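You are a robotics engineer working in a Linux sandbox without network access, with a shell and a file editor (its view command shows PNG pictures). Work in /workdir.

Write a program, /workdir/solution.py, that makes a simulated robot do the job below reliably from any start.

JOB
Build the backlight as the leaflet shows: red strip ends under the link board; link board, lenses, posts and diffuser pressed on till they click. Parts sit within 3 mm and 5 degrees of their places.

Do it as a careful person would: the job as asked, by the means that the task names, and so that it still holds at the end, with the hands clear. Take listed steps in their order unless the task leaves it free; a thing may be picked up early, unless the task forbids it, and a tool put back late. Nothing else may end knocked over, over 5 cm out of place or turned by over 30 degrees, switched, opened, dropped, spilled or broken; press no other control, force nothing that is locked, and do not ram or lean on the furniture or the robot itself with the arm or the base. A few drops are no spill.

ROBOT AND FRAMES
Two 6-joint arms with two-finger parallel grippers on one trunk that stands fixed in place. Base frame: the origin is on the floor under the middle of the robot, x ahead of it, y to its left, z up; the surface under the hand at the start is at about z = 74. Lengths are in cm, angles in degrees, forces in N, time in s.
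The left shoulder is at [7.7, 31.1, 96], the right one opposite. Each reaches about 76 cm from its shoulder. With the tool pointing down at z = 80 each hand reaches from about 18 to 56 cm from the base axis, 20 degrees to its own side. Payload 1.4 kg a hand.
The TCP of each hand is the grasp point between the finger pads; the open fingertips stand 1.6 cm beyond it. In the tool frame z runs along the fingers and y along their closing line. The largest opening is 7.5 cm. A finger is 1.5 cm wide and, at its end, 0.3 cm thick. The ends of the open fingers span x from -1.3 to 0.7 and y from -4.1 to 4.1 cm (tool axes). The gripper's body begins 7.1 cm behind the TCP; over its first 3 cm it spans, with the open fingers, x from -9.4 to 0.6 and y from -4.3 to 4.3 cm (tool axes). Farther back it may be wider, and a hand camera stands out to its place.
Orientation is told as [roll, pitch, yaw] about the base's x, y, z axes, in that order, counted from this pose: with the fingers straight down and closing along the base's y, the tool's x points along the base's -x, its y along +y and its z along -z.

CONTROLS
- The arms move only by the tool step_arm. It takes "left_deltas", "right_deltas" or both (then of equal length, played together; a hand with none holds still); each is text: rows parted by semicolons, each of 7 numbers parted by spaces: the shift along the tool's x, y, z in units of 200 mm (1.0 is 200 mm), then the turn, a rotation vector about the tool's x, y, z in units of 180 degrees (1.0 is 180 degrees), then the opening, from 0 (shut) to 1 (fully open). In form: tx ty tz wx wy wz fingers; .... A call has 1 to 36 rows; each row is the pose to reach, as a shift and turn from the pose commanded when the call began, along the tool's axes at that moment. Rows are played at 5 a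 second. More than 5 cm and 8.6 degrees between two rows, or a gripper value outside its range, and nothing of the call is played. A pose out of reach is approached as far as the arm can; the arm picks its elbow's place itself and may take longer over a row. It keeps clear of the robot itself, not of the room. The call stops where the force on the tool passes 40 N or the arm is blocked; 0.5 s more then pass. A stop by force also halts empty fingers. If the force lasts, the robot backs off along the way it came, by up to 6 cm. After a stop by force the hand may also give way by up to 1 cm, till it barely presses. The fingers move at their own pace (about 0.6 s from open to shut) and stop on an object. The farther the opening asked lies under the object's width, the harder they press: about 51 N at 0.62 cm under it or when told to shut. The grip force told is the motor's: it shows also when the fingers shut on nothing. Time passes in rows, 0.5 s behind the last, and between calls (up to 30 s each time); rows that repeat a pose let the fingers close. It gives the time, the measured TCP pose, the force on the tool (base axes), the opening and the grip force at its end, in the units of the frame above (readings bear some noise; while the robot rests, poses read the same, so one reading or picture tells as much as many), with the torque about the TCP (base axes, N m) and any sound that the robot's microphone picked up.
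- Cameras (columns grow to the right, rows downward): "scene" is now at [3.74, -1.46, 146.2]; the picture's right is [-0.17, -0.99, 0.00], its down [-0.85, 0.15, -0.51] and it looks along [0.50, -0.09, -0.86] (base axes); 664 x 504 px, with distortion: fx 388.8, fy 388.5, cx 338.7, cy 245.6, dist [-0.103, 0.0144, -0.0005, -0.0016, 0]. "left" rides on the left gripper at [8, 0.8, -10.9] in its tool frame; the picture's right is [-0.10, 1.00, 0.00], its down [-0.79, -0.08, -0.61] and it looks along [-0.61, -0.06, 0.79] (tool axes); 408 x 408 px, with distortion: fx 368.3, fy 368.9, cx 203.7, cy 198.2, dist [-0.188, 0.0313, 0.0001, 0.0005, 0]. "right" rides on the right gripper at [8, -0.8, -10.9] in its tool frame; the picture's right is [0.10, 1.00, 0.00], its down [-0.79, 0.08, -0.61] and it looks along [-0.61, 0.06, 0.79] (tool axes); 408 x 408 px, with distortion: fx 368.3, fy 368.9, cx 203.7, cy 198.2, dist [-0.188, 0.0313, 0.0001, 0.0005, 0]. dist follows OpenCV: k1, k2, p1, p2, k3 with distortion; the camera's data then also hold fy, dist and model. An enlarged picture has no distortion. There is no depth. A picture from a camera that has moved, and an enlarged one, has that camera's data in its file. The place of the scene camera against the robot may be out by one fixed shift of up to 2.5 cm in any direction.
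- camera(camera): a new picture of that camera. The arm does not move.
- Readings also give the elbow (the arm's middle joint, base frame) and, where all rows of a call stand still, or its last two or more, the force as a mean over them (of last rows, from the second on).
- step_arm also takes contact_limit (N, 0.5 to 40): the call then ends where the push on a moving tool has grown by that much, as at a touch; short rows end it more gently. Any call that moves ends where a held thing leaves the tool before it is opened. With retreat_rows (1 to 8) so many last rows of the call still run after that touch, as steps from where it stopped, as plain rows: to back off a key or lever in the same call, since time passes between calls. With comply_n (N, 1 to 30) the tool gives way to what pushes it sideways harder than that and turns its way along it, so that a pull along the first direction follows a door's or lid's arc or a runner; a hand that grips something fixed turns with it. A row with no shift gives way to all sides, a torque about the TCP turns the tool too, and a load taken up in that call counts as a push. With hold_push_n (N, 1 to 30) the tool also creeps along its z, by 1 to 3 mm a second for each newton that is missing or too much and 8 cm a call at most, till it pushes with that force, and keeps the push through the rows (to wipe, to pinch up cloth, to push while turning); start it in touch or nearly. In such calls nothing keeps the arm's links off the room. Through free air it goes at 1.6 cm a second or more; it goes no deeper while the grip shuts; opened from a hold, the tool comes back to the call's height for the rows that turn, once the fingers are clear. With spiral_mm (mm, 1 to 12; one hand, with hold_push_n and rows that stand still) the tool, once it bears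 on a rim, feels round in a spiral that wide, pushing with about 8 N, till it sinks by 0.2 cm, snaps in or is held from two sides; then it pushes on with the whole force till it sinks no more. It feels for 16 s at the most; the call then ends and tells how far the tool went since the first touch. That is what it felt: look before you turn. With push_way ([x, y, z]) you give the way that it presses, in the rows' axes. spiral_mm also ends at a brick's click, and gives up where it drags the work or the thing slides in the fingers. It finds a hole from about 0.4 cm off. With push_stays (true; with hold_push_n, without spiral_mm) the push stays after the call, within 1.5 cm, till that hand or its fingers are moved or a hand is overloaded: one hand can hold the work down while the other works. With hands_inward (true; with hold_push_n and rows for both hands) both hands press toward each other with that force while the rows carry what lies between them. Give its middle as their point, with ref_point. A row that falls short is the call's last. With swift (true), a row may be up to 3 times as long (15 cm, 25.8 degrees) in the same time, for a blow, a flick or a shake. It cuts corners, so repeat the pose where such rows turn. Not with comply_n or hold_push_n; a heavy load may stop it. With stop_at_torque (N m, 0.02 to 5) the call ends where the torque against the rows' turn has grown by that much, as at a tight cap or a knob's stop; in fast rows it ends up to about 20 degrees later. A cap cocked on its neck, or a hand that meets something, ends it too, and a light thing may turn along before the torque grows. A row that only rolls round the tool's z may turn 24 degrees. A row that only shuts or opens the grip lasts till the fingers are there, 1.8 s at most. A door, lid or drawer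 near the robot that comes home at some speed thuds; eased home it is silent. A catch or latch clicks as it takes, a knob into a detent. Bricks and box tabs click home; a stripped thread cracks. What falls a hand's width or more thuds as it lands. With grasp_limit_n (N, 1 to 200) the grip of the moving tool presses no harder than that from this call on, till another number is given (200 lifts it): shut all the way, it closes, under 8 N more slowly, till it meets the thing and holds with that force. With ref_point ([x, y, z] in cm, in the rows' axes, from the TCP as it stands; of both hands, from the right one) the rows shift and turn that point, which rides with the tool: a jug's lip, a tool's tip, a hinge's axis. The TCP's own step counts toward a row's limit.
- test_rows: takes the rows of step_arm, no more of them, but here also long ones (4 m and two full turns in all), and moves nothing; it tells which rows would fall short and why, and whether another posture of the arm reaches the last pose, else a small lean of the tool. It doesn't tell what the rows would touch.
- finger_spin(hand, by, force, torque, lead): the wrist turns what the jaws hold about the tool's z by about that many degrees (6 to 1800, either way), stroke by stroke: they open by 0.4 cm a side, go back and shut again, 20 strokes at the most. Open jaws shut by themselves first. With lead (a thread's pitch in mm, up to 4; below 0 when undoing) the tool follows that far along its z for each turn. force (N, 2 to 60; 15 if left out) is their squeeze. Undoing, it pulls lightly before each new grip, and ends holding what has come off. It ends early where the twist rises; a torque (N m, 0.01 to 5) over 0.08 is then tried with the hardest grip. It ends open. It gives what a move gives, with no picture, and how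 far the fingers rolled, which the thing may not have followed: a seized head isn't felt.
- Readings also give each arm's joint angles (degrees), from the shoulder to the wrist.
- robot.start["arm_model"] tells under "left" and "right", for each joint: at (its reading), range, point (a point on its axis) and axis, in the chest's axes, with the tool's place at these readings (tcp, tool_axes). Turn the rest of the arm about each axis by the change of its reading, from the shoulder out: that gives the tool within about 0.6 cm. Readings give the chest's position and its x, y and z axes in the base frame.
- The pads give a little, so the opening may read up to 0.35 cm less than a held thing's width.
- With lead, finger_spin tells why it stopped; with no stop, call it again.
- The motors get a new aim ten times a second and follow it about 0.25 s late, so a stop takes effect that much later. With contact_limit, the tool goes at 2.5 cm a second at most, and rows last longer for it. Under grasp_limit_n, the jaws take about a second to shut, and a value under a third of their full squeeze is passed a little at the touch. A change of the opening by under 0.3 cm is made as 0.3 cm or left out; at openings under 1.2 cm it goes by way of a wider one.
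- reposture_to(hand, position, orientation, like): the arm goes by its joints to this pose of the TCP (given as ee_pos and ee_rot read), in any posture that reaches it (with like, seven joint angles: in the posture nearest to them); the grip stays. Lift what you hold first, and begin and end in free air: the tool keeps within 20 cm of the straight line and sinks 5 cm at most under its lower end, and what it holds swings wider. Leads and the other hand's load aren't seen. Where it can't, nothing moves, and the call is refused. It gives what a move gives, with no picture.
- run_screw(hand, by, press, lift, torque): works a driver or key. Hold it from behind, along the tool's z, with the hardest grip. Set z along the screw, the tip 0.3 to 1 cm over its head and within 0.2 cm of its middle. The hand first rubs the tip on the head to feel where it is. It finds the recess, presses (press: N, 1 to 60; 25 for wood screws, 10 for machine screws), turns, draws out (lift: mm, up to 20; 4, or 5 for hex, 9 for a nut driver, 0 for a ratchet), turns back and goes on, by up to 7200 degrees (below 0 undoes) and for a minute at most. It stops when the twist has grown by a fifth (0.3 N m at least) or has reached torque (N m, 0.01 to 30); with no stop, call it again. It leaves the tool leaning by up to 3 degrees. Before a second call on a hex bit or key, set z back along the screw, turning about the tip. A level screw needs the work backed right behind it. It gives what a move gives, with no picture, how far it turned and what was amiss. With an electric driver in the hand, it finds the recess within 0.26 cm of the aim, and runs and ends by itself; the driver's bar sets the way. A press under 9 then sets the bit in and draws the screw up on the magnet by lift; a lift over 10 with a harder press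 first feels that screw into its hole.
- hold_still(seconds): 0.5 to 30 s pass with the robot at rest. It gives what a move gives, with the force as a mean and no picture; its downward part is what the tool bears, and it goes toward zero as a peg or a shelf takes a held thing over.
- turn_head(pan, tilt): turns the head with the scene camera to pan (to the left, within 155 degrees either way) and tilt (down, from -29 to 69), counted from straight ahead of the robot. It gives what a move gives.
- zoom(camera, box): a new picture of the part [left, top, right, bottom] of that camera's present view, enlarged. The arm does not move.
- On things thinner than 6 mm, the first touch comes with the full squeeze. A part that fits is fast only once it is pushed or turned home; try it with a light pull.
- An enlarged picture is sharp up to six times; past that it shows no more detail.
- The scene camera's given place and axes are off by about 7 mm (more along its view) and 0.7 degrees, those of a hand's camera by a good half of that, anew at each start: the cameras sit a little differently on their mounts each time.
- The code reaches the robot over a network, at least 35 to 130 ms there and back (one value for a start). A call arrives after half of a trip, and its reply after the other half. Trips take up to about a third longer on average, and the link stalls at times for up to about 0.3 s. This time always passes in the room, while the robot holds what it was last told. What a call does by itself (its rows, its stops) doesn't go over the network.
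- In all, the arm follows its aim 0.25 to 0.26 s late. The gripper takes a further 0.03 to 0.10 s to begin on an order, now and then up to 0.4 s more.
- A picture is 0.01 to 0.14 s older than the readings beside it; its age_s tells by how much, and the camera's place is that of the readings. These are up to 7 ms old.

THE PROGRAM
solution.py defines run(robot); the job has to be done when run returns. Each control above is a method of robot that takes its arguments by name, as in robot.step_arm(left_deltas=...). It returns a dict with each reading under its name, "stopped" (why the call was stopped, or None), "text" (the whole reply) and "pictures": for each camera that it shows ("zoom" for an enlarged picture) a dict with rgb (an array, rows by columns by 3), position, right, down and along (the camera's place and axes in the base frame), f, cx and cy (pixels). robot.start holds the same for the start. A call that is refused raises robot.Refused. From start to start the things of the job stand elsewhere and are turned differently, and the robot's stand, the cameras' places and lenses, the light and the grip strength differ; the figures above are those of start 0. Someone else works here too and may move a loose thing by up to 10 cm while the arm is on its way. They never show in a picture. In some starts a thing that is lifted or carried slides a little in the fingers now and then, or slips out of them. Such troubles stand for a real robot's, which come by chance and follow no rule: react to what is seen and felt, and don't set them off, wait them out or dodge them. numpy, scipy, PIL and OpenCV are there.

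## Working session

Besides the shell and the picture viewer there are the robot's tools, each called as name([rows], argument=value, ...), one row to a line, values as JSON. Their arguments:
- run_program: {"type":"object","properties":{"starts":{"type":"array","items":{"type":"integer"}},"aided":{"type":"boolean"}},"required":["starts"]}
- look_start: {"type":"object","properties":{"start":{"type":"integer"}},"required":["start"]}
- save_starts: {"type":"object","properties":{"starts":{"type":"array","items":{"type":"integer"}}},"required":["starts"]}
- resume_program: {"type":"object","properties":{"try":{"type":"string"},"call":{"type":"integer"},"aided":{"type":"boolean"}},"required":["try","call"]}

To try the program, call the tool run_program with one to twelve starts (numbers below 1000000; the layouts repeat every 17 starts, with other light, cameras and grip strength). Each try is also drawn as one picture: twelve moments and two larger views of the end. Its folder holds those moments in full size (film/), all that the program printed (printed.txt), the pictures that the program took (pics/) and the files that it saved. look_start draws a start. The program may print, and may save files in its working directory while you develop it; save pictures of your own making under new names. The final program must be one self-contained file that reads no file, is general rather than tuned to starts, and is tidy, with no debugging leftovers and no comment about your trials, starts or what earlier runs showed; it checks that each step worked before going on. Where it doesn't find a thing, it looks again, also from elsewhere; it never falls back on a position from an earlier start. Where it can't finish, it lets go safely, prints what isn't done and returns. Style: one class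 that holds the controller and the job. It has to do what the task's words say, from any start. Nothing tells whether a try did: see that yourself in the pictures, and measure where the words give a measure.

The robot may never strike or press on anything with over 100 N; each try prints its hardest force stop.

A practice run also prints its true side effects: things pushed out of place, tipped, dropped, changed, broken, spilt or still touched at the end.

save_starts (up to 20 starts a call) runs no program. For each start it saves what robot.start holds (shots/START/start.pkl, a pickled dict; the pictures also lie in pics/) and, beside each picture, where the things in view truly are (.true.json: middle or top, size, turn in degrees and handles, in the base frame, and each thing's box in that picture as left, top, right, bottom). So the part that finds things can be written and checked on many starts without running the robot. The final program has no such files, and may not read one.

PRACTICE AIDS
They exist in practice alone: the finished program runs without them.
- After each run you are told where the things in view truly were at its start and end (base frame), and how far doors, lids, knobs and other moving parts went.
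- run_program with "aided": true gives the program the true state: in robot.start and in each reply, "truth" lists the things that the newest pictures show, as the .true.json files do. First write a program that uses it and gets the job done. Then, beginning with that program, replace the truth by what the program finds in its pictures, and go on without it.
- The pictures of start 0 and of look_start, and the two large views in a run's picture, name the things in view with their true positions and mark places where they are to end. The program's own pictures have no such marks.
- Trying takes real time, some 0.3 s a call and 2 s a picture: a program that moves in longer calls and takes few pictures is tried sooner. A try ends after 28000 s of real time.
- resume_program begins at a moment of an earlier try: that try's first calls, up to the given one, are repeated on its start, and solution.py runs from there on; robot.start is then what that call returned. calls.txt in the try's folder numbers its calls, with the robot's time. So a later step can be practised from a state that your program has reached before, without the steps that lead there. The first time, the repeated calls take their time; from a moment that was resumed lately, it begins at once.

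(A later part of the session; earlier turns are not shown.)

```bash
cd /workdir && cat src/p3_base.py
```

```text
# ---------------------------------------------------------------- the robot

FULL_OPENING = 7.5
STIFFNESS = np.array([1.3, 1.25, 1.5, 0.2, 0.2, 0.2])      # N m per degree
STICTION = np.array([0.18, 0.7, 0.55, 0.33, 0.28, 0.4])    # degrees that a joint trails its aim
# A joint truly stands off its reading by an offset, by flex under weight, by backlash, and by a drifting rest.
JOINT_ERROR_MEAN = np.array([[0] * 6, [0, 0.05, 0.05, 0.38, 0.2, 0], [0.13, 0.04, 0, 0.02, 0.05, 0.06], [0] * 6])
JOINT_ERROR_SPREAD = np.array([[0.7, 0.7, 0.9, 1.7, 1.4, 2.0], [0.01, 0.03, 0.08, 0.2, 0.5, 0.3],
                               [0.06, 0.03, 0.03, 0.04, 0.05, 0.06], [0.08, 0.06, 0.06, 0.12, 0.12, 0.15]])
BASE_SPREAD = np.array([0.9, 0.4, 0.5, 0.2, 0.6, 0.1])
# Doubts, as spreads of a pose: of a loose part that is not quite where it was, and of a held one.
ASTRAY = np.array([0.6, 0.6, 0.25, 6, 6, 10])
CREPT, SLID = np.array([0.03, 0.01, 0.03, 0.2, 0.6, 0.2]), np.array([0.35, 0.03, 0.35, 2, 10, 2])
DETOUR, DRAG = 8, 5.0    # cost of setting a part down on its way; length of a drag
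PARKED = {"left": pose((26, 43, 100), DOWN), "right": pose((18, -55, 100), spin(-60 * Z) @ DOWN)}
ASIDE = {"left": np.array([38, 30, 92.0]), "right": np.array([36, -50, 92.0])}    # where a hand waits with a part
CLEAR_SPOT = np.array([38.0, 0.0, 0.0])    # a path that would meet something is bent toward this spot
CRUISE, APPROACH = TABLE + 6, 4.6          # lowest height on the way across; height of the first look over a goal
SIGHT = np.array([-0.45, 0.0, 0.89])       # tool axes: where a hand camera sees well, just ahead of the fingers
TILES = [[u, v, u + 224, v + 170] for v in (100, 250) for u in (30, 235, 440)]    # of the scene camera's view


class Backlight:
    """Controller and job. One Kalman filter holds the errors of arms and cameras and the poses of all parts."""

    def __init__(self, robot):
        self.robot = robot
        self.reply = robot.start
        self.clicks = 0
        self.covariance = np.zeros((0, 0))
        self.nodes, self.numbers = [], itertools.count()
        self.head = self.pan = None
        self.ground = np.full(MAP_SIZE, TABLE, np.float32)
        self.bare, self.beyond = np.zeros((2, *MAP_SIZE), bool)
        self.arms = {hand: self.new_arm(hand) for hand in SIDE}
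        self.seats = seats()
        self.setbacks = []
        self.up_to_date = False

    def note(self, text):
        print(f"{self.reply['time_s']:4.0f} s  {text}")

    def call(self, control, **arguments):
        """Calls a control of the robot, keeps its readings and listens for clicks."""
        try:
            reply = getattr(self.robot, control)(**arguments)
        except self.robot.Refused as refusal:
            raise RuntimeError(f"{control} was refused: {refusal}") from refusal
        self.clicks += any(sound in str(reply.get("heard")) for sound in ("snap", "click"))
        if "left_ee_pos" in reply:
            self.reply = reply
        return reply

    # ------------------------------------------------------------ what is known

    def new_node(self, kind, covariance, **fields):
        old, size = len(self.covariance), len(covariance)
        self.covariance = np.pad(self.covariance, (0, size))
        self.covariance[old:, old:] = covariance
        node = Record(number=next(self.numbers), kind=kind, slots=np.arange(old, old + size), **fields)
        self.nodes.append(node)
        return node

    def new_thing(self, kind, local, spread, parent=None):
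        return self.new_node(kind, np.diag(np.square(spread)), local=local, parent=parent)

    def new_arm(self, hand):
        tool = self.read_tool(hand)
        joints = solve_joints(hand, tool)
        base = self.new_thing("base", pose(shoulder(hand)), BASE_SPREAD)
        arm = self.new_node("arm", np.diag(JOINT_ERROR_SPREAD.ravel() ** 2), hand=hand, parent=base, joints=joints,
                            aim=joints, aim_known=True, errors=JOINT_ERROR_MEAN.copy(), slack=np.zeros(6),
                            trail=np.array([STICTION, STICTION]), opening=FULL_OPENING, grasp=None)
        arm.lens = prepare(self.robot.start["pictures"][hand])
        arm.mount = inverse(tool) @ arm.lens.told
        arm.camera = self.new_thing("camera", arm.mount, [0.3] * 3 + [0.35] * 3, arm)
        return arm

    def forget(self, node):
        keep = np.setdiff1d(np.arange(len(self.covariance)), node.slots)
        self.covariance = self.covariance[np.ix_(keep, keep)]
        self.nodes.remove(node)
        for other in self.nodes:
            other.slots = np.searchsorted(keep, other.slots)

    def loosen(self, node, spread):
        self.covariance[node.slots, node.slots] += np.square(spread)

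    def reattach(self, thing, parent, where, spread):
        """Gives a thing a new parent and a pose (in the base frame) that owes nothing to earlier pictures."""
        thing.parent, thing.local = parent, inverse(self.where(parent)) @ where
        self.covariance[thing.slots, :] = self.covariance[:, thing.slots] = 0
        self.loosen(thing, spread)

    def tie(self, thing, witness):
        """A thing on the table whose place was told by a camera or a hand shares that one's error."""
        point = thing.local[:3, 3]
        sight = point - self.where(witness)[:3, 3] if witness.kind == "camera" else Z
        rows = self.sensitivity(witness, point)
        rows[:3] -= np.outer(sight / sight[2], rows[2])
        rows[3:5] = 0
        shared = rows @ self.covariance
        self.covariance[thing.slots, :] += shared
        self.covariance[:, thing.slots] += shared.T
        self.covariance[np.ix_(thing.slots, thing.slots)] += shared @ rows.T

    def error_terms(self, arm, joints):
        return np.array([np.ones(6), weight_torques(arm.hand, joints), arm.slack, np.ones(6)])

    def joint_errors(self, arm, joints):
        return (arm.errors * self.error_terms(arm, joints)).sum(axis=0)

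    def footing(self, arm):
        """Takes the arm's nominal poses to true ones."""
        return arm.parent.local @ pose(-shoulder(arm.hand))

    def true_joints(self, arm, tools):
        return solve_joints(arm.hand, inverse(self.footing(arm)) @ tools)

    def motor_joints(self, arm, tool):
        """The joint readings at which the tool truly has this pose."""
        joints = self.true_joints(arm, tool)
        return joints - self.joint_errors(arm, joints)

    def where(self, node):
        if node is None:
            return np.eye(4)
        if node.kind == "arm":
            return self.footing(node) @ forward(node.hand, node.joints + self.joint_errors(node, node.joints))
        return self.where(node.parent) @ node.local

    def sensitivity(self, node, point):
        """How a node moves, as a twist about a point, with each unknown of the filter."""
        rows = np.zeros((6, len(self.covariance)))
        while node is not None:
            if node.kind == "arm":
                points, axes, _ = linkage(node.hand, node.joints + self.joint_errors(node, node.joints))
                columns = twist_columns(axes, carry(self.footing(node), points), point)
                rows[:, node.slots] = np.hstack([columns * term for term in self.error_terms(node, node.joints)])
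            else:
                axes = self.where(node.parent)[:3, :3]
                rows[:3, node.slots[:3]] = axes
                rows[:, node.slots[3:]] = twist_columns(axes.T, self.where(node)[:3, 3], point)
            node = node.parent
        return rows

    def absorb(self, fit):
        self.loosen(fit.node, fit.doubt)
        gain = self.covariance @ fit.sensitivity.T @ np.linalg.inv(np.eye(6) + fit.information @ fit.spread)
        change = gain @ fit.pull
        self.covariance -= gain @ fit.information @ fit.sensitivity @ self.covariance
        self.covariance = (self.covariance + self.covariance.T) / 2
        for node in self.nodes:
            if node.kind == "arm":
                node.errors += change[node.slots].reshape(4, 6)
            else:
                node.local = nudged(node.local, change[node.slots])

    # ------------------------------------------------------------ looking

    def things(self, *kinds):
        return [node for node in self.nodes if node.kind in (kinds or SHAPES)]

    def fingers(self, arm, nearer=0.0):
        half = self.reply[arm.hand + "_width"] / 2 - nearer
        return [(FINGERS[side], self.where(arm) @ pose(side * half * Y)) for side in (1, -1)]

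    def robot_shapes(self, camera):
        """The shapes of the robot that may hide something from a camera."""
        if camera is not self.head:
            return self.fingers(camera.parent, 0.04) + [(PALM, self.where(camera.parent))]
        found = [(PLATE, np.eye(4))]
        for arm in self.arms.values():
            points = carry(self.footing(arm), linkage(arm.hand, arm.joints)[0])
            found += [(limb, pose(a, swing(Z, b - a))) for limb, a, b in zip(LIMBS, points[1:], points[2:])]
            found += self.fingers(arm) + [(GRIPPER, self.where(arm))]
        return found

    def screens(self, picture, node):
        """The shapes that may stand between the camera and a thing."""
        eye, found = self.where(picture.camera)[:3, 3], self.robot_shapes(picture.camera)
        sight = unit(self.where(node)[:3, 3] - eye)
        for thing in self.things():
            body, where = SHAPES[thing.kind], self.where(thing)
            if thing is not node and norm(np.cross(where[:3, 3] - eye, sight)) < body.radius + SHAPES[node.kind].radius:
                found.append((body, where))
        return found

    def compare(self, picture, node, doubt=0, body=None, where=None):
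        """Matches a node with a picture; doubt is a spread added to its own for this search."""
        finger = body is not None
        body, where = (body, where) if finger else (SHAPES[node.kind], self.where(node))
        camera = self.where(picture.camera) @ picture.turned
        if not inside(picture, project(picture, carry(inverse(camera) @ where, body.edges[::5, :3]))).any():
            return None
        rows = self.sensitivity(node, where[:3, 3]) - self.sensitivity(picture.camera, where[:3, 3])
        doubt = np.zeros(len(node.slots)) + doubt
        own = rows[:, node.slots] * doubt
        spread = rows @ self.covariance @ rows.T + own @ own.T + np.diag([0.015] * 3 + [0.06] * 3) ** 2
        fit = match(picture, camera, body, where, spread, [] if finger else self.screens(picture, node))
        if fit:
            fit.node, fit.doubt, fit.sensitivity, fit.spread = node, doubt, rows, spread
        return fit

    def observe(self, picture, node, doubt=0, least=0.62, **finger):
        """Takes in what a picture shows of a node. Tells whether it is there, or None where it is out of sight."""
        fit = self.compare(picture, node, doubt, **finger)
        if not fit or fit.count < 24:
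            return None
        if fit.share < least or fit.surprise > 30:
            return False
        self.absorb(fit)
        return True

    def snap(self, arm, point=None, half=95):
        """A picture of a hand's camera: its whole view, or enlarged round a point."""
        if point is None:
            picture = self.call("camera", camera=arm.hand)["pictures"][arm.hand]
        else:
            pixel = project(arm.lens, carry(inverse(self.where(arm.camera)), point))
            pixel = np.clip(pixel, half, arm.lens.size - 1 - half).astype(int).tolist()
            box_ = [middle + side * half for side in (-1, 1) for middle in pixel]
            picture = self.call("zoom", camera=arm.hand, box=box_)["pictures"]["zoom"]
        picture = prepare(picture)
        picture.camera, picture.turned = arm.camera, np.eye(4)
        return picture

    def take_in(self, picture, *but):
        """Observes the things in a picture, the large ones first. Gives those that were seen."""
        order = sorted(self.things(), key=lambda thing: (thing is not self.pan, -SHAPES[thing.kind].radius))
        return [thing for thing in order if thing not in but and self.observe(picture, thing)]

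    # ------------------------------------------------------------ moving

    def read_tool(self, hand):
        turn = Rotation.from_euler("xyz", self.reply[hand + "_ee_rot"], degrees=True).as_matrix()
        return pose(self.reply[hand + "_ee_pos"], turn @ DOWN)

    def track(self, arm, joints):
        """Takes new joint readings: backlash is taken up, and the drifting errors lose their memory."""
        change = joints - arm.joints
        arm.joints, arm.slack = joints, np.clip(arm.slack - change / 0.2, -1, 1)
        kept = np.exp(-np.minimum(abs(change), 0.5) / 3 - norm(change) / 40)
        slots = arm.slots[-6:]
        arm.errors[-1] *= kept
        self.covariance[slots, :] *= kept[:, None]
        self.covariance[:, slots] *= kept
        self.covariance[slots, slots] += (1 - kept ** 2) * JOINT_ERROR_SPREAD[-1] ** 2

    def play(self, arm, path):
        """Plays joint aims, one to a row."""
        for first in range(0, len(path), 36):
            rows, back = path[first:first + 36], inverse(forward(arm.hand, arm.aim))
            steps = [back @ forward(arm.hand, joints) for joints in rows]
            numbers = [(*step[:3, 3] / 20, *spin_of(step) / 180, arm.opening / FULL_OPENING) for step in steps]
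            text = ";".join(" ".join(f"{number:.6f}" for number in row) for row in numbers)
            stop = self.call("step_arm", **{arm.hand + "_deltas": text})["stopped"]
            joints = solve_joints(arm.hand, self.read_tool(arm.hand))
            if len(rows) > 1:
                self.track(arm, joints - rows[-1] + rows[-2])
            self.track(arm, joints)
            arm.aim = rows[-1]
            if stop:
                arm.aim, arm.aim_known = joints, False
                raise RuntimeError(f"the {arm.hand} arm stopped: {stop}")

    def rows_along(self, arm, corners, pace=1.0):
        """Rows along a line of joint aims, easing in and out."""
        corners = np.array([arm.aim, *corners])
        tools = [forward(arm.hand, joints) for joints in corners]
        lengths = [max(norm(b[:3, 3] - a[:3, 3]) / 4.2, norm(spin_of(inverse(a) @ b)) / 7.4, abs(step).max() / 9, 1e-6)
                   for a, b, step in zip(tools, tools[1:], np.diff(corners, axis=0))]
        along = np.r_[0, np.cumsum(lengths)] / pace
        count = int(np.ceil(along[-1] + min(2, 3 * along[-1])))
        speeds = np.minimum(1, 0.35 * np.minimum(np.arange(count) + 1, count - np.arange(count)))
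        while speeds.sum() < along[-1] and count > 1:
            speeds = np.insert(speeds, len(speeds) // 2, 1)
        marks = np.cumsum(speeds) / speeds.sum() * along[-1]
        return list(np.array([np.interp(marks, along, column) for column in corners.T]).T)

    def reach(self, arm, goal, via=(), pace=1.0, free=True):
        """Brings the joint readings to a goal, aiming past it by what each joint trails."""
        before, last_leg = arm.joints, goal - (via[-1] if len(via) else arm.joints)
        way = (last_leg > 0).astype(int)
        ahead = np.sign(last_leg) * arm.trail[way, range(6)]
        aim = np.where(abs(last_leg) > 0.04, goal + ahead, goal if len(via) else arm.aim)
        rows = self.rows_along(arm, np.clip([*via, aim], JOINT_LOW + 0.3, JOINT_HIGH - 0.3), pace)
        self.play(arm, rows + rows[-1:])
        if free and not len(via):
            slid = np.flatnonzero((arm.joints - before) * np.sign(last_leg) > 0.08)
            trailed = np.clip((arm.aim - arm.joints) * np.sign(last_leg), -0.5, 2.5 * STICTION)
            arm.trail[way[slid], slid] += 0.6 * (trailed[slid] - arm.trail[way[slid], slid])

    def glide(self, arm, tool, pace=0.6, free=True):
        """A straight move of the tool to a true pose."""
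        start = self.where(arm)
        twist = twist_to(tool, start)
        count = int(norm(twist[:3]) / 3)
        via = [self.motor_joints(arm, nudged(start, twist * k / (count + 1))) for k in range(1, count + 1)]
        self.reach(arm, self.motor_joints(arm, tool), via, pace, free)

    def bulk(self, arm):
        """Points round a hand and what it holds, in the tool's frame."""
        if not arm.grasp:
            return hand_points(arm.opening)
        thing = arm.grasp.thing
        return np.vstack([hand_points(arm.grasp.width), carry(thing.local, SHAPES[thing.kind].points)])

    def travel(self, arm, tool):
        """Up, across and down to a true pose, round the robot's plate and the tall things."""
        self.regain_aim(arm)
        start, goal = self.true_joints(arm, np.array([self.where(arm), tool]))
        count, points = int(abs(goal - start).max() / 6) + 1, self.bulk(arm)
        step = twist_to(tool, self.where(arm))
        if norm(step * (1, 1, 0, 0.2, 0.2, 0.2)) < 2:
            return self.glide(arm, tool) if norm(step) > 0.01 else None
        tools = self.footing(arm) @ [forward(arm.hand, joints) for joints in np.linspace(start, goal, count + 1)]
        tools[:, 2, 3] = np.linspace(tools[0, 2, 3], tools[-1, 2, 3], count + 1)
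        lifts = np.maximum(CRUISE - carry_each(tools, points)[..., 2].min(axis=1), 0)
        tools[:, 2, 3] += lifts
        ways, bends = unit((CLEAR_SPOT - tools[:, :3, 3]) * (1, 0.5, 0)), np.zeros(count + 1)
        for _ in range(14):
            bent = shifted(tools, ways * bends[:, None])
            bends[1:-1] += (hits_plate(bent, points) | (clearance(self.ground, bent, points) < 0))[1:-1]
        bends[1:-1] = np.max([bends[1:-1] + 1.5 * (bends[1:-1] > 0), bends[:-2] - 1, bends[2:] - 1], axis=0)
        via = [self.motor_joints(arm, step) for step in shifted(tools, ways * bends[:, None])]
        return self.reach(arm, self.motor_joints(arm, tool), via[int(lifts[0] < 0.3):len(via) - int(lifts[-1] < 0.3)])

    def park(self, arm):
        """Takes a hand out of the way of the other one and of the scene camera."""
        now, goal = self.where(arm), PARKED[arm.hand]
        if arm.grasp:
            turn = heading(ASIDE[arm.hand] - shoulder(arm.hand)) - SIDE[arm.hand] * arm.joints[0]
            goal = pose(ASIDE[arm.hand], spin(turn * Z) @ now[:3, :3])
        if norm(goal[:3, 3] - now[:3, 3]) > 4:
            self.travel(arm, goal)

    def go(self, arm, tool):
        """Travels to a true pose, with the other hand out of the way."""
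        for other in self.arms.values():
            if other is not arm:
                self.park(other)
        self.travel(arm, tool)

    def regain_aim(self, arm):
        """After a stop the robot's own aim is unknown; a move by joints, in free air, sets it anew."""
        if not arm.aim_known:
            joints = np.clip(arm.joints, JOINT_LOW + 2, JOINT_HIGH - 2)
            tool = shifted(forward(arm.hand, joints), 0.5 * Z)
            turn = Rotation.from_matrix(tool[:3, :3] @ DOWN).as_euler("xyz", degrees=True)
            self.call("reposture_to", hand=arm.hand, position=tool[:3, 3].tolist(), orientation=turn.tolist(),
                      like=list(self.reply[arm.hand + "_joint angles"]))
            arm.aim, arm.aim_known = solve_joints(arm.hand, tool), True
            self.track(arm, solve_joints(arm.hand, self.read_tool(arm.hand)))

    def grip(self, arm, opening, rows=4):
        arm.opening = float(np.clip(opening, 0, FULL_OPENING))
        self.play(arm, [arm.aim] * rows)
        return self.reply[arm.hand + "_width"]

    def levers(self, arm, point):
        points, axes, _ = linkage(arm.hand, arm.joints + self.joint_errors(arm, arm.joints))
        return twist_columns(axes, carry(self.footing(arm), points), point)

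    def trim(self, arm, point, shift, turn):
        """A small level shift of a point and a turn about the vertical, by the wrist alone."""
        rows = self.levers(arm, point)[[0, 1, 5], 3:] * [[1], [1], [0.1]]
        change = np.linalg.solve(rows.T @ rows + 1e-4 * np.eye(3), rows.T @ (shift[0], shift[1], 0.1 * turn))
        self.reach(arm, arm.joints + np.r_[0, 0, 0, change])

    def loaded(self, arm, force):
        """How far the soft joints must aim past their places for the fingertips to press down with a force."""
        lever = self.levers(arm, carry(self.where(arm), 1.3 * Z))[2]
        bends = -force * lever * 180 / np.pi / 100 / STIFFNESS
        return bends + np.clip(bends, -STICTION, STICTION)

    def push(self, arm, force, rows=3):
        path = self.rows_along(arm, [arm.joints + self.loaded(arm, force)], 0.5)
        self.play(arm, path + path[-1:] * rows)
```

```bash
cd /workdir && cat src/p4_find.py src/p5_plan.py
```

```text
    # ------------------------------------------------------------ finding things

    def loose(self, *kinds):
        return [thing for thing in self.things(*kinds) if thing.parent is None]

    def missing(self, kind):
        return COUNT[kind] - len(self.things(kind))

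    def heights(self, *but):
        """A map of how high things stand on the table."""
        heights = self.ground.copy()
        for thing in self.things():
            if thing not in but and thing.parent not in self.arms.values():
                stamp(heights, SHAPES[thing.kind], self.where(thing))
        return heights

    def lens_of(self, picture):
        return self.where(picture.camera) @ picture.turned

    def spot(self, plan, pixels, height):
        """The points at a height that pixels of a plan show."""
        camera = self.lens_of(plan)
        rays = np.insert((pixels - plan.centre) / plan.focal, 2, 1, axis=-1) @ camera[:3, :3].T
        return camera[:3, 3] + rays * (height - camera[2, 3]) / rays[..., 2:]

    def table_spots(self, plan):
        return self.spot(plan, np.dstack(np.meshgrid(*map(np.arange, plan.size))), TABLE)

    def covered(self, plan, things, swell=0.0, shapes=()):
        """The pixels of a plan that some things, or other shapes, cover."""
        mask, view = np.zeros(plan.size[::-1], np.uint8), inverse(self.lens_of(plan))
        for body, where in [*shapes, *((SHAPES[thing.kind], self.where(thing)) for thing in things)]:
            paint(mask, plan, body, view @ where, swell / plan.cell)
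        return mask > 0

    def plan_of(self, pictures, camera, low, high, cell):
        plan = from_above(pictures, self.where(camera), low, high, cell)
        plan.camera = camera
        plan.seen &= ~self.covered(plan, (), 0.1, self.robot_shapes(camera))
        return plan

    def rests(self, plan, kind, pixel, anchor, axes, heights):
        """Guesses at a part, turned about like this, whose anchor point shows at a pixel: kind, pose and spread."""
        body, level = SHAPES[kind], TABLE + 0.5
        for _ in range(2):
            start = pose(self.spot(plan, pixel, level) - axes @ anchor, axes)
            level = carry(settle(body, start, heights), anchor)[2]
        poses = []
        for shift in 0.3 * np.array([0 * X, X, -X, Y, -Y]):
            where = settle(body, shifted(start, shift), heights)
            where = shifted(where, self.spot(plan, pixel, carry(where, anchor)[2]) - carry(where, anchor))
            if all(abs(carry(where, body.corners) - carry(other, body.corners))[:, 2].max() > 0.15 for other in poses):
                poses.append(where)
        play = 0.3 if len(poses) > 1 else 0.03 if level < TABLE + 0.9 and angle(poses[0][2, :3], axes[2]) < 8 else 0.08
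        reach = np.maximum(abs((body.corners - body.middle) @ axes.T).max(axis=0), 0.9)
        spread = np.array([0.3, 0.3, play, *np.degrees(0.6 * play / reach[1::-1]), np.degrees(0.3 / reach.max())])
        return [(kind, where, spread) for where in poses]

    def posit(self, plan, guess):
        """Enters a guess among the things. The pan is never entered twice: it is moved, with all that sits in it."""
        kind, where, spread = guess
        thing = self.pan if kind == "pan" and self.pan else self.new_thing(kind, where, spread)
        self.reattach(thing, None, where, spread)
        self.tie(thing, plan.camera)
        return thing

    def adopt(self, plan, guesses, least, enough=0.9):
        """Matches guesses with a plan, and keeps the best if that much of its outline is found."""
        best = None
        for guess in guesses:
            thing = self.posit(plan, guess)
            fit = self.compare(plan, thing)
            if thing is not self.pan:
                self.forget(thing)
            merit = fit.share - 0.004 * fit.surprise if fit and fit.count >= 24 else 0
            self.log("guess", guess[0], guess[1][:3, 3], angle(guess[1][:3, 2], Z), merit)
            if merit > least:
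                best, least = guess, merit
            if merit > enough:
                break
        if best is None:
            return None
        thing = self.posit(plan, best)
        self.observe(plan, thing, least=0)
        return thing

    def large_guesses(self, plan, kind, pixel, yaw):
        height = PATTERNS[kind][0]
        if kind in ("pan", "mat", "rack"):
            place = self.spot(plan, pixel, TABLE + height) - height * Z
            for turn in (yaw, yaw + 180) if kind == "pan" else (yaw,):
                yield kind, pose(place, spin(turn * Z)), np.array([0.6, 0.6, 0.02, 0.08, 0.08, 2])
            return
        heights = self.heights(*self.loose("lens", "post"))
        for roll in (0, 90, -90, 180) if kind == "board" else (0,):
            yield from self.rests(plan, kind, pixel, height * Z, spin(yaw * Z) @ spin(roll * Y), heights)

    def find_large(self, plan, kind):
        """Looks for one more thing of a kind by its pattern of colours."""
        free = plan.seen & ~self.covered(plan, self.loose(kind) if kind != "pan" else (), 0.2)
        free &= ~self.covered(plan, [seat.thing for seat in self.seats if seat.thing and kind != "pan"], 0.2)
        masks = {name: mask & free for name, mask in colours(plan.rgb).items()}
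        for score, pixel, yaw in pattern_peaks(masks, plan.cell, PATTERNS[kind][1], 4, 4):
            self.log("peak", kind, score)
            if score > 0.2:
                thing = self.adopt(plan, self.large_guesses(plan, kind, pixel, yaw), 0.6, 0.9 + (kind == "pan"))
                if thing:
                    return thing
        return None

    def small_guesses(self, plan, blot, heights):
        """Ways in which a lens or a post may lie at a pale blot, the likeliest first."""
        sizes, ways = np.linalg.eigh(np.cov(blot.T))
        yaw = heading(ways[:, 1] * (1, -1))
        posts = [("post", yaw, 90), ("post", yaw + 180, 90), ("post", 0, 0)]
        lenses = [("lens", 0, 0), ("lens", yaw + 90, 90), ("lens", yaw - 90, 90)]
        for kind, turn, tilt in lenses + posts if sizes[1] < 1.9 * sizes[0] else posts + lenses:
            if self.missing(kind) > -2:
                axes = spin(turn * Z) @ spin(tilt * Y)
                yield from self.rests(plan, kind, blot.mean(axis=0), SHAPES[kind].middle, axes, heights)

    def find_small(self, plan):
        """Looks for lenses and posts among the pale blots of a plan."""
        scale, red = 1 / plan.cell, cv2.GaussianBlur(plan.rgb[..., 0], (0, 0), 0.08 / plan.cell)
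        pale = red - cv2.morphologyEx(red, cv2.MORPH_OPEN, np.ones((int(2.6 * scale) | 1,) * 2, np.uint8)) > 45
        floor = self.covered(plan, (), 0, [(PAN_MOUTH, self.where(self.pan))]) & plan.seen
        if floor.any():
            pale[floor] = red[floor] > 1.17 * np.percentile(red[floor], 65)
        pale &= (red > 115) & colours(plan.rgb)["plain"] & plan.seen & ~height_at(self.beyond, self.table_spots(plan))
        pale &= ~self.covered(plan, self.things("diffuser", "strip", "board", "lens", "post"), 0.2)
        pale = cv2.morphologyEx(pale.astype(np.uint8), cv2.MORPH_OPEN, disc(0.45 * scale))
        heights = cv2.morphologyEx(self.heights(*self.things("lens", "post")), cv2.MORPH_OPEN, np.ones((5, 5), np.uint8))
        for _ in range(25):
            _, density, _, peak = cv2.minMaxLoc(cv2.GaussianBlur(pale.astype(np.float32), (0, 0), 0.5 * scale))
            if density < 0.35:
                break
            near = cv2.circle(np.zeros_like(pale), peak, int(2 * scale), 1, -1) & pale
            labels = cv2.connectedComponents(near)[1]
            blot = np.argwhere(labels == labels[peak[::-1]] if labels[peak[::-1]] else near)[:, ::-1]
            self.log("blot", density, len(blot) / scale ** 2)
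            thing = self.adopt(plan, self.small_guesses(plan, blot, heights), 0.66) if len(blot) < 8 * scale ** 2 else None
            pale[self.covered(plan, [thing] if thing else (), 0.2)] = 0
            cv2.circle(pale, peak, int(0.9 * scale), 0, -1)

    def chart(self, plan):
        """Maps the bare table, what lies beyond it, and the tall things behind the parts."""
        masks = colours(plan.rgb)
        blue = cv2.morphologyEx(np.uint8(masks["blue"] & plan.seen), cv2.MORPH_OPEN, disc(9))
        rims = cv2.findContours(blue, cv2.RETR_EXTERNAL, cv2.CHAIN_APPROX_SIMPLE)[0]
        rims = [rim for rim in rims if cv2.contourArea(rim) * plan.cell ** 2 > 300]
        if not rims:
            raise RuntimeError("the table is not in view")
        table = cv2.fillConvexPoly(np.zeros_like(blue), cv2.convexHull(np.vstack(rims)), 1) > 0
        other = plan.seen & (blue == 0) & ~self.covered(plan, self.things(), 0.5, [(PAN_MOUTH, self.where(self.pan))])
        other = cv2.morphologyEx(other.astype(np.uint8), cv2.MORPH_OPEN, disc(2.5 / plan.cell))
        other = cv2.morphologyEx(other, cv2.MORPH_CLOSE, np.ones((int(4 / plan.cell) | 1,) * 2, np.uint8)) > 0
        spots = self.table_spots(plan)
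        tall = other & ((spots[..., 0] > 52) | (spots[..., 1] > 46))
        floor = cv2.dilate(np.uint8(masks["light"] & plan.seen & ~table), disc(1 / plan.cell)) > 0
        cells = np.dstack([*(MAP_CORNER[:, None, None] + CELL * np.indices(MAP_SIZE)), np.full(MAP_SIZE, TABLE)])
        pixels = np.clip(project(plan, carry(inverse(self.lens_of(plan)), cells)), 0, plan.size - 1).astype(int)
        self.bare, self.beyond, tall = (mask[pixels[..., 1], pixels[..., 0]]
                                        for mask in (table & ~other, tall | floor, tall))
        self.ground = np.float32(TABLE + 20 * tall)

    def overview(self):
        """A plan of the whole table from the scene camera, with the hands out of the way."""
        for arm in self.arms.values():
            self.park(arm)
        tiles = [prepare(self.call("zoom", camera="scene", box=tile)["pictures"]["zoom"]) for tile in TILES]
        self.head = self.head or self.new_thing("camera", tiles[0].told, [1.2] * 3 + [0.5] * 3)
        return self.plan_of(tiles, self.head, (14, -78), (84, 66), 0.1)

    def find_pan(self, plan):
        """Makes sure of the pan's place. Tells whether it is new."""
        if self.pan and self.observe(plan, self.pan, (0.05, 0.05, 0, 0, 0, 0.2), least=0.72) is not False:
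            return False
        before = self.pan.local if self.pan else None
        pan = self.find_large(plan, "pan")
        if not pan and before is None:
            raise RuntimeError("the pan is not in view")
        if not pan:
            self.posit(plan, ("pan", before, (0.3, 0.3, 0.02, 0.08, 0.08, 1)))
        self.pan = pan or self.pan
        return before is None or norm(twist_to(self.pan.local, before)[:2]) > 0.3

    def survey(self):
        """Brings the list of things in line with what the scene camera shows. Tells whether the pan has moved."""
        plan = self.overview()
        moved = self.find_pan(plan)
        for thing in self.loose():
            if thing is not self.pan and self.observe(plan, thing, least=0.8) is False:
                self.forget(thing)
        for kind in ("mat", "rack", "diffuser", "strip", "board"):
            while self.missing(kind) and self.find_large(plan, kind):
                pass
        if not self.holder():
            self.chart(plan)
        self.find_small(plan)
        self.up_to_date = True
        return moved

    def viewpoint(self, arm, target, turn):
        """The easiest tool pose, rolled by a turn, from which a hand's camera looks at a point."""
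        tools, costs = [], []
        for lean, side, distance in itertools.product(range(-30, 41, 10), (-20, 0, 20), (23, 28, 34)):
            axes = spin(heading(target - shoulder(arm.hand)) * Z) @ spin(-lean * Y) @ spin(side * X) @ spin(turn * Z) @ DOWN
            tools.append(pose(target - axes @ (distance * SIGHT + arm.mount[:3, 3]), axes))
            costs.append(distance / 4 + (angle(axes @ SIGHT, -Z) / 25) ** 2)
        tools, points = np.array(tools), hand_points(FULL_OPENING)
        costs += self.effort(arm, tools)
        costs[hits_plate(shifted(tools, -2 * X), points) | (clearance(self.ground, tools, points) < 7)] = np.inf
        return tools[costs.argmin()] if np.isfinite(costs.min()) else None

    def rummage(self, arm, picture, target):
        """Looks for parts that are not on the list in a picture of a hand's camera."""
        plan = self.plan_of([picture], arm.camera, target[:2] - 16, target[:2] + 16, 0.07)
        for kind in ("strip", "board"):
            if self.missing(kind):
                self.find_large(plan, kind)
        self.find_small(plan)

    def search(self, kind):
        """Looks over the table with the hands' cameras for a part that the scene camera does not show."""
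        spots = [self.where(self.pan)[:3, 3]]
        spots += [np.array([x, y, TABLE]) for x in (24, 42, 58) for y in (-45, -25, -5, 15, 35)]
        for target, turn in itertools.product(spots, (-70, 70)):
            arm = self.arms["left" if target[1] > 0 else "right"]
            tool = self.viewpoint(arm, target, turn)
            if tool is not None and not self.loose(kind):
                arm.opening = FULL_OPENING
                self.go(arm, tool)
                picture = self.snap(arm)
                self.take_in(picture)
                self.rummage(arm, picture, target)

    def calibrate(self, arm):
        """Learns an arm's errors from views of its own fingers and of the pan. Tells whether the pan was seen."""
        seen = 0
        for turn, opening in ((-60, 7.5), (60, 2), (0, 4.5)):
            tool = self.viewpoint(arm, self.where(self.pan)[:3, 3], turn)
            if tool is not None:
                arm.opening = opening
                self.go(arm, tool)
                picture = self.snap(arm)
                for finger in range(2):
                    body, where = self.fingers(arm)[finger]
                    self.observe(picture, arm, body=body, where=where)
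                if self.observe(picture, self.pan):
                    seen += 1
                    self.take_in(picture, self.pan)
        return seen > 1

    def log(self, *words):
        pass

    # ------------------------------------------------------------ planning

    def holder(self):
        return next((arm for arm in self.arms.values() if arm.grasp), None)

    def effort(self, arm, tools):
        return strain(arm.hand, self.true_joints(arm, tools), tools)

    def visit_costs(self, arm, tools, heights=None, points=None):
        """The cost of coming down to each tool pose: infinite where the hand can't, or would meet something."""
        costs = self.effort(arm, tools)
        index = np.flatnonzero(np.isfinite(costs))
        above = shifted(tools[index], APPROACH * Z)
        barred = hits_plate(tools[index], BODY_POINTS) | hits_plate(above, BODY_POINTS)
        barred |= joint_margin(self.true_joints(arm, above)) < 0.5
        if heights is not None:
            barred |= clearance(heights, tools[index], points) < -0.08
        costs[index[barred]] = np.inf
        for failed in self.setbacks:
            apart, alike = norm(tools[:, :3, 3] - failed[:3, 3]), (tools[:, :3, :3] * failed[:3, :3]).sum(axis=1)
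            costs += 3 * (apart < 9) * (alike[:, 1] ** 2 > 0.9) + 3 * (apart < 2) * (alike[:, 2] > 0.98)
        return costs

    def picks(self, thing, where):
        """The grasps that the arms can reach on a part that lies like this."""
        heights = self.heights(thing)
        found, options = grasps(thing.kind, where, heights), []
        in_the_way = (abs(carry(inverse(self.where(self.pan)), where[:3, 3])[:2]) < (14, 9)).all()
        for arm in self.arms.values() if found else ():
            costs = self.visit_costs(arm, where @ np.array([grasp.hold for grasp in found])) - 20 * in_the_way
            options += [Record(**vars(grasp), arm=arm, thing=thing, heights=heights, effort=grasp.cost + cost)
                        for grasp, cost in zip(found, costs) if np.isfinite(cost)]
        return options

    def seat_plan(self, grasp, seat):
        """The cost of taking a part to its seat with a grasp, and the best of the part's turns there."""
        ways = SYMMETRY[seat.kind]
        tools = self.where(self.pan) @ seat.local @ ways @ grasp.hold
        costs = 1.5 * self.visit_costs(grasp.arm, tools, grasp.heights, hand_points(grasp.width + 0.5, grasp.width))
        return costs.min(), ways[costs.argmin()]

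    def free_places(self, arm, seat, heights):
        """Places on the bare table or the mat where an arm may leave a part on its way to a seat."""
        room = np.maximum(*(cv2.distanceTransform(np.uint8(self.bare & (abs(heights - level) < 0.08)), cv2.DIST_L2, 3)
                            for level in (TABLE, TABLE + MAT_TOP))) * CELL
        spots = MAP_CORNER + 10 * CELL * np.argwhere(room[::10, ::10] > 2.2)
        goal = carry(self.where(self.pan), seat.local[:3, 3])
        next_hand = min(SIDE, key=lambda hand: norm(shoulder(hand) - goal))
        costs = ((norm(spots - shoulder(next_hand)[:2]) - 38) / 9) ** 2 + 10 / np.minimum(height_at(room, spots), 6)
        costs += np.maximum(30 - spots[:, 0], 0)
        best = np.argsort(costs + ((norm(spots - shoulder(arm.hand)[:2]) - 40) / 10) ** 2)[:70]
        places = [pose((*spot, height_at(heights, spot))) @ turn for spot in spots[best] for turn in turns(30)]
        return Record(poses=np.array(places).reshape(-1, 4, 4), costs=np.repeat(costs[best], 12), room=room)

    def rest_plans(self, grasp, places, limit=np.inf):
        """Ways to set a part down from a grasp, so that it stands better or lies nearer; the best first."""
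        kind, options = grasp.thing.kind, []
        for poise in poises(kind, grasp.hold, grasp.width + 0.8)[:6]:
            if poise.cost > limit:
                break
            tools, rests = places.poses @ poise.tool, places.poses @ poise.rest
            best = np.argsort(places.costs + self.effort(grasp.arm, tools))[:200]
            best = best[height_at(places.room, carry_each(rests[best], SHAPES[kind].points[::4])).min(axis=1) > 1]
            costs = self.visit_costs(grasp.arm, tools[best], grasp.heights, hand_points(grasp.width + 0.8))
            options += [Record(tool=tools[k], rest=rests[k], flips=poise.flips, cost=cost + poise.cost + places.costs[k])
                        for k, cost in zip(best, costs) if np.isfinite(cost)]
        return sorted(options, key=lambda option: option.cost)

    def best_grasp(self, options, seat, by_stages=True):
        """The grasp that gets a part to a seat most easily, at once or by way of a resting place."""
        best, least, places = None, np.inf, {}
        options = sorted(options, key=lambda grasp: grasp.effort)
        for grasp in options:
            if grasp.effort < least:
                grasp.total = grasp.effort + self.seat_plan(grasp, seat)[0]
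                best, least = (grasp, grasp.total) if grasp.total < least else (best, least)
        for grasp in options if by_stages else ():
            if grasp.effort + DETOUR < least:
                key = grasp.arm.hand, grasp.thing.number
                places[key] = places.get(key) or self.free_places(grasp.arm, seat, grasp.heights)
                plans = self.rest_plans(grasp, places[key], least - grasp.effort - DETOUR)
                if plans and grasp.effort + DETOUR + plans[0].cost < least:
                    best, least = grasp, grasp.effort + DETOUR + plans[0].cost
                    grasp.total = least
        return best

    def best_rest(self, grasp, seat):
        """The way to set a held part down from which it gets on best, or None."""
        tried = []
        for plan in self.rest_plans(grasp, self.free_places(grasp.arm, seat, grasp.heights)):
            if all(norm(twist_to(plan.rest, other.rest) * (1, 1, 1, 0.1, 0.1, 0.06)) > 3.5 for other in tried):
                onward = self.best_grasp(self.picks(grasp.thing, plan.rest), seat, plan.flips > 0)
                plan.total = plan.cost + (onward.total if onward else 100)
                tried.append(plan)
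            if len(tried) >= (4 if any(other.total < 100 for other in tried) else 10):
                break
        return min(tried, key=lambda plan: plan.total, default=None)

    def drag_plans(self, thing):
        """Ways to slide a part with the closed fingertips to where it can be pinched."""
        body, where, points = SHAPES[thing.kind], self.where(thing), hand_points(0)
        heights, all_heights, middle = self.heights(thing), self.heights(), carry(where, body.middle)
        for degrees in range(0, 360, 30):
            way = spin(degrees * Z) @ X
            path = np.array([shifted(where, way * length) for length in np.linspace(0.5, DRAG, 10)])
            if clearance(heights, path, body.points).min() < -0.15 or not height_at(self.bare, middle + DRAG * way):
                continue
            onward = min((grasp.effort for grasp in self.picks(thing, path[-1])), default=np.inf)
            rear = min(((middle - carry(where, body.corners)) @ way).max(), 5)
            for arm in self.arms.values() if np.isfinite(onward) else ():
                tools, costs = [], []
                for lean, roll, back in itertools.product(range(-30, 67, 6), range(-90, 91, 45), (1.1, 0.5, 0.1, -0.3)):
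                    axes = spin(heading(middle - shoulder(arm.hand)) * Z) @ spin(-lean * Y) @ spin(roll * Z) @ DOWN
                    tip = axes @ points[(points[:24] @ axes[2]).argmin()]
                    tools.append(pose(middle - (rear + back) * way - tip, axes))
                    costs.append(onward - 8 * back)
                tools = np.array(tools)
                tools[:, 2, 3] -= np.minimum(clearance(all_heights, tools, points), clearance(heights, tools, points) - 0.25)
                costs += self.visit_costs(arm, tools) + self.visit_costs(arm, shifted(tools, DRAG * way), heights, points)
                costs[clearance(all_heights, shifted(tools, way), points) > 0.1] = np.inf
                if np.isfinite(costs.min()):
                    yield Record(arm=arm, thing=thing, way=way, cost=costs.min(), hold=inverse(where) @ tools[costs.argmin()])
```

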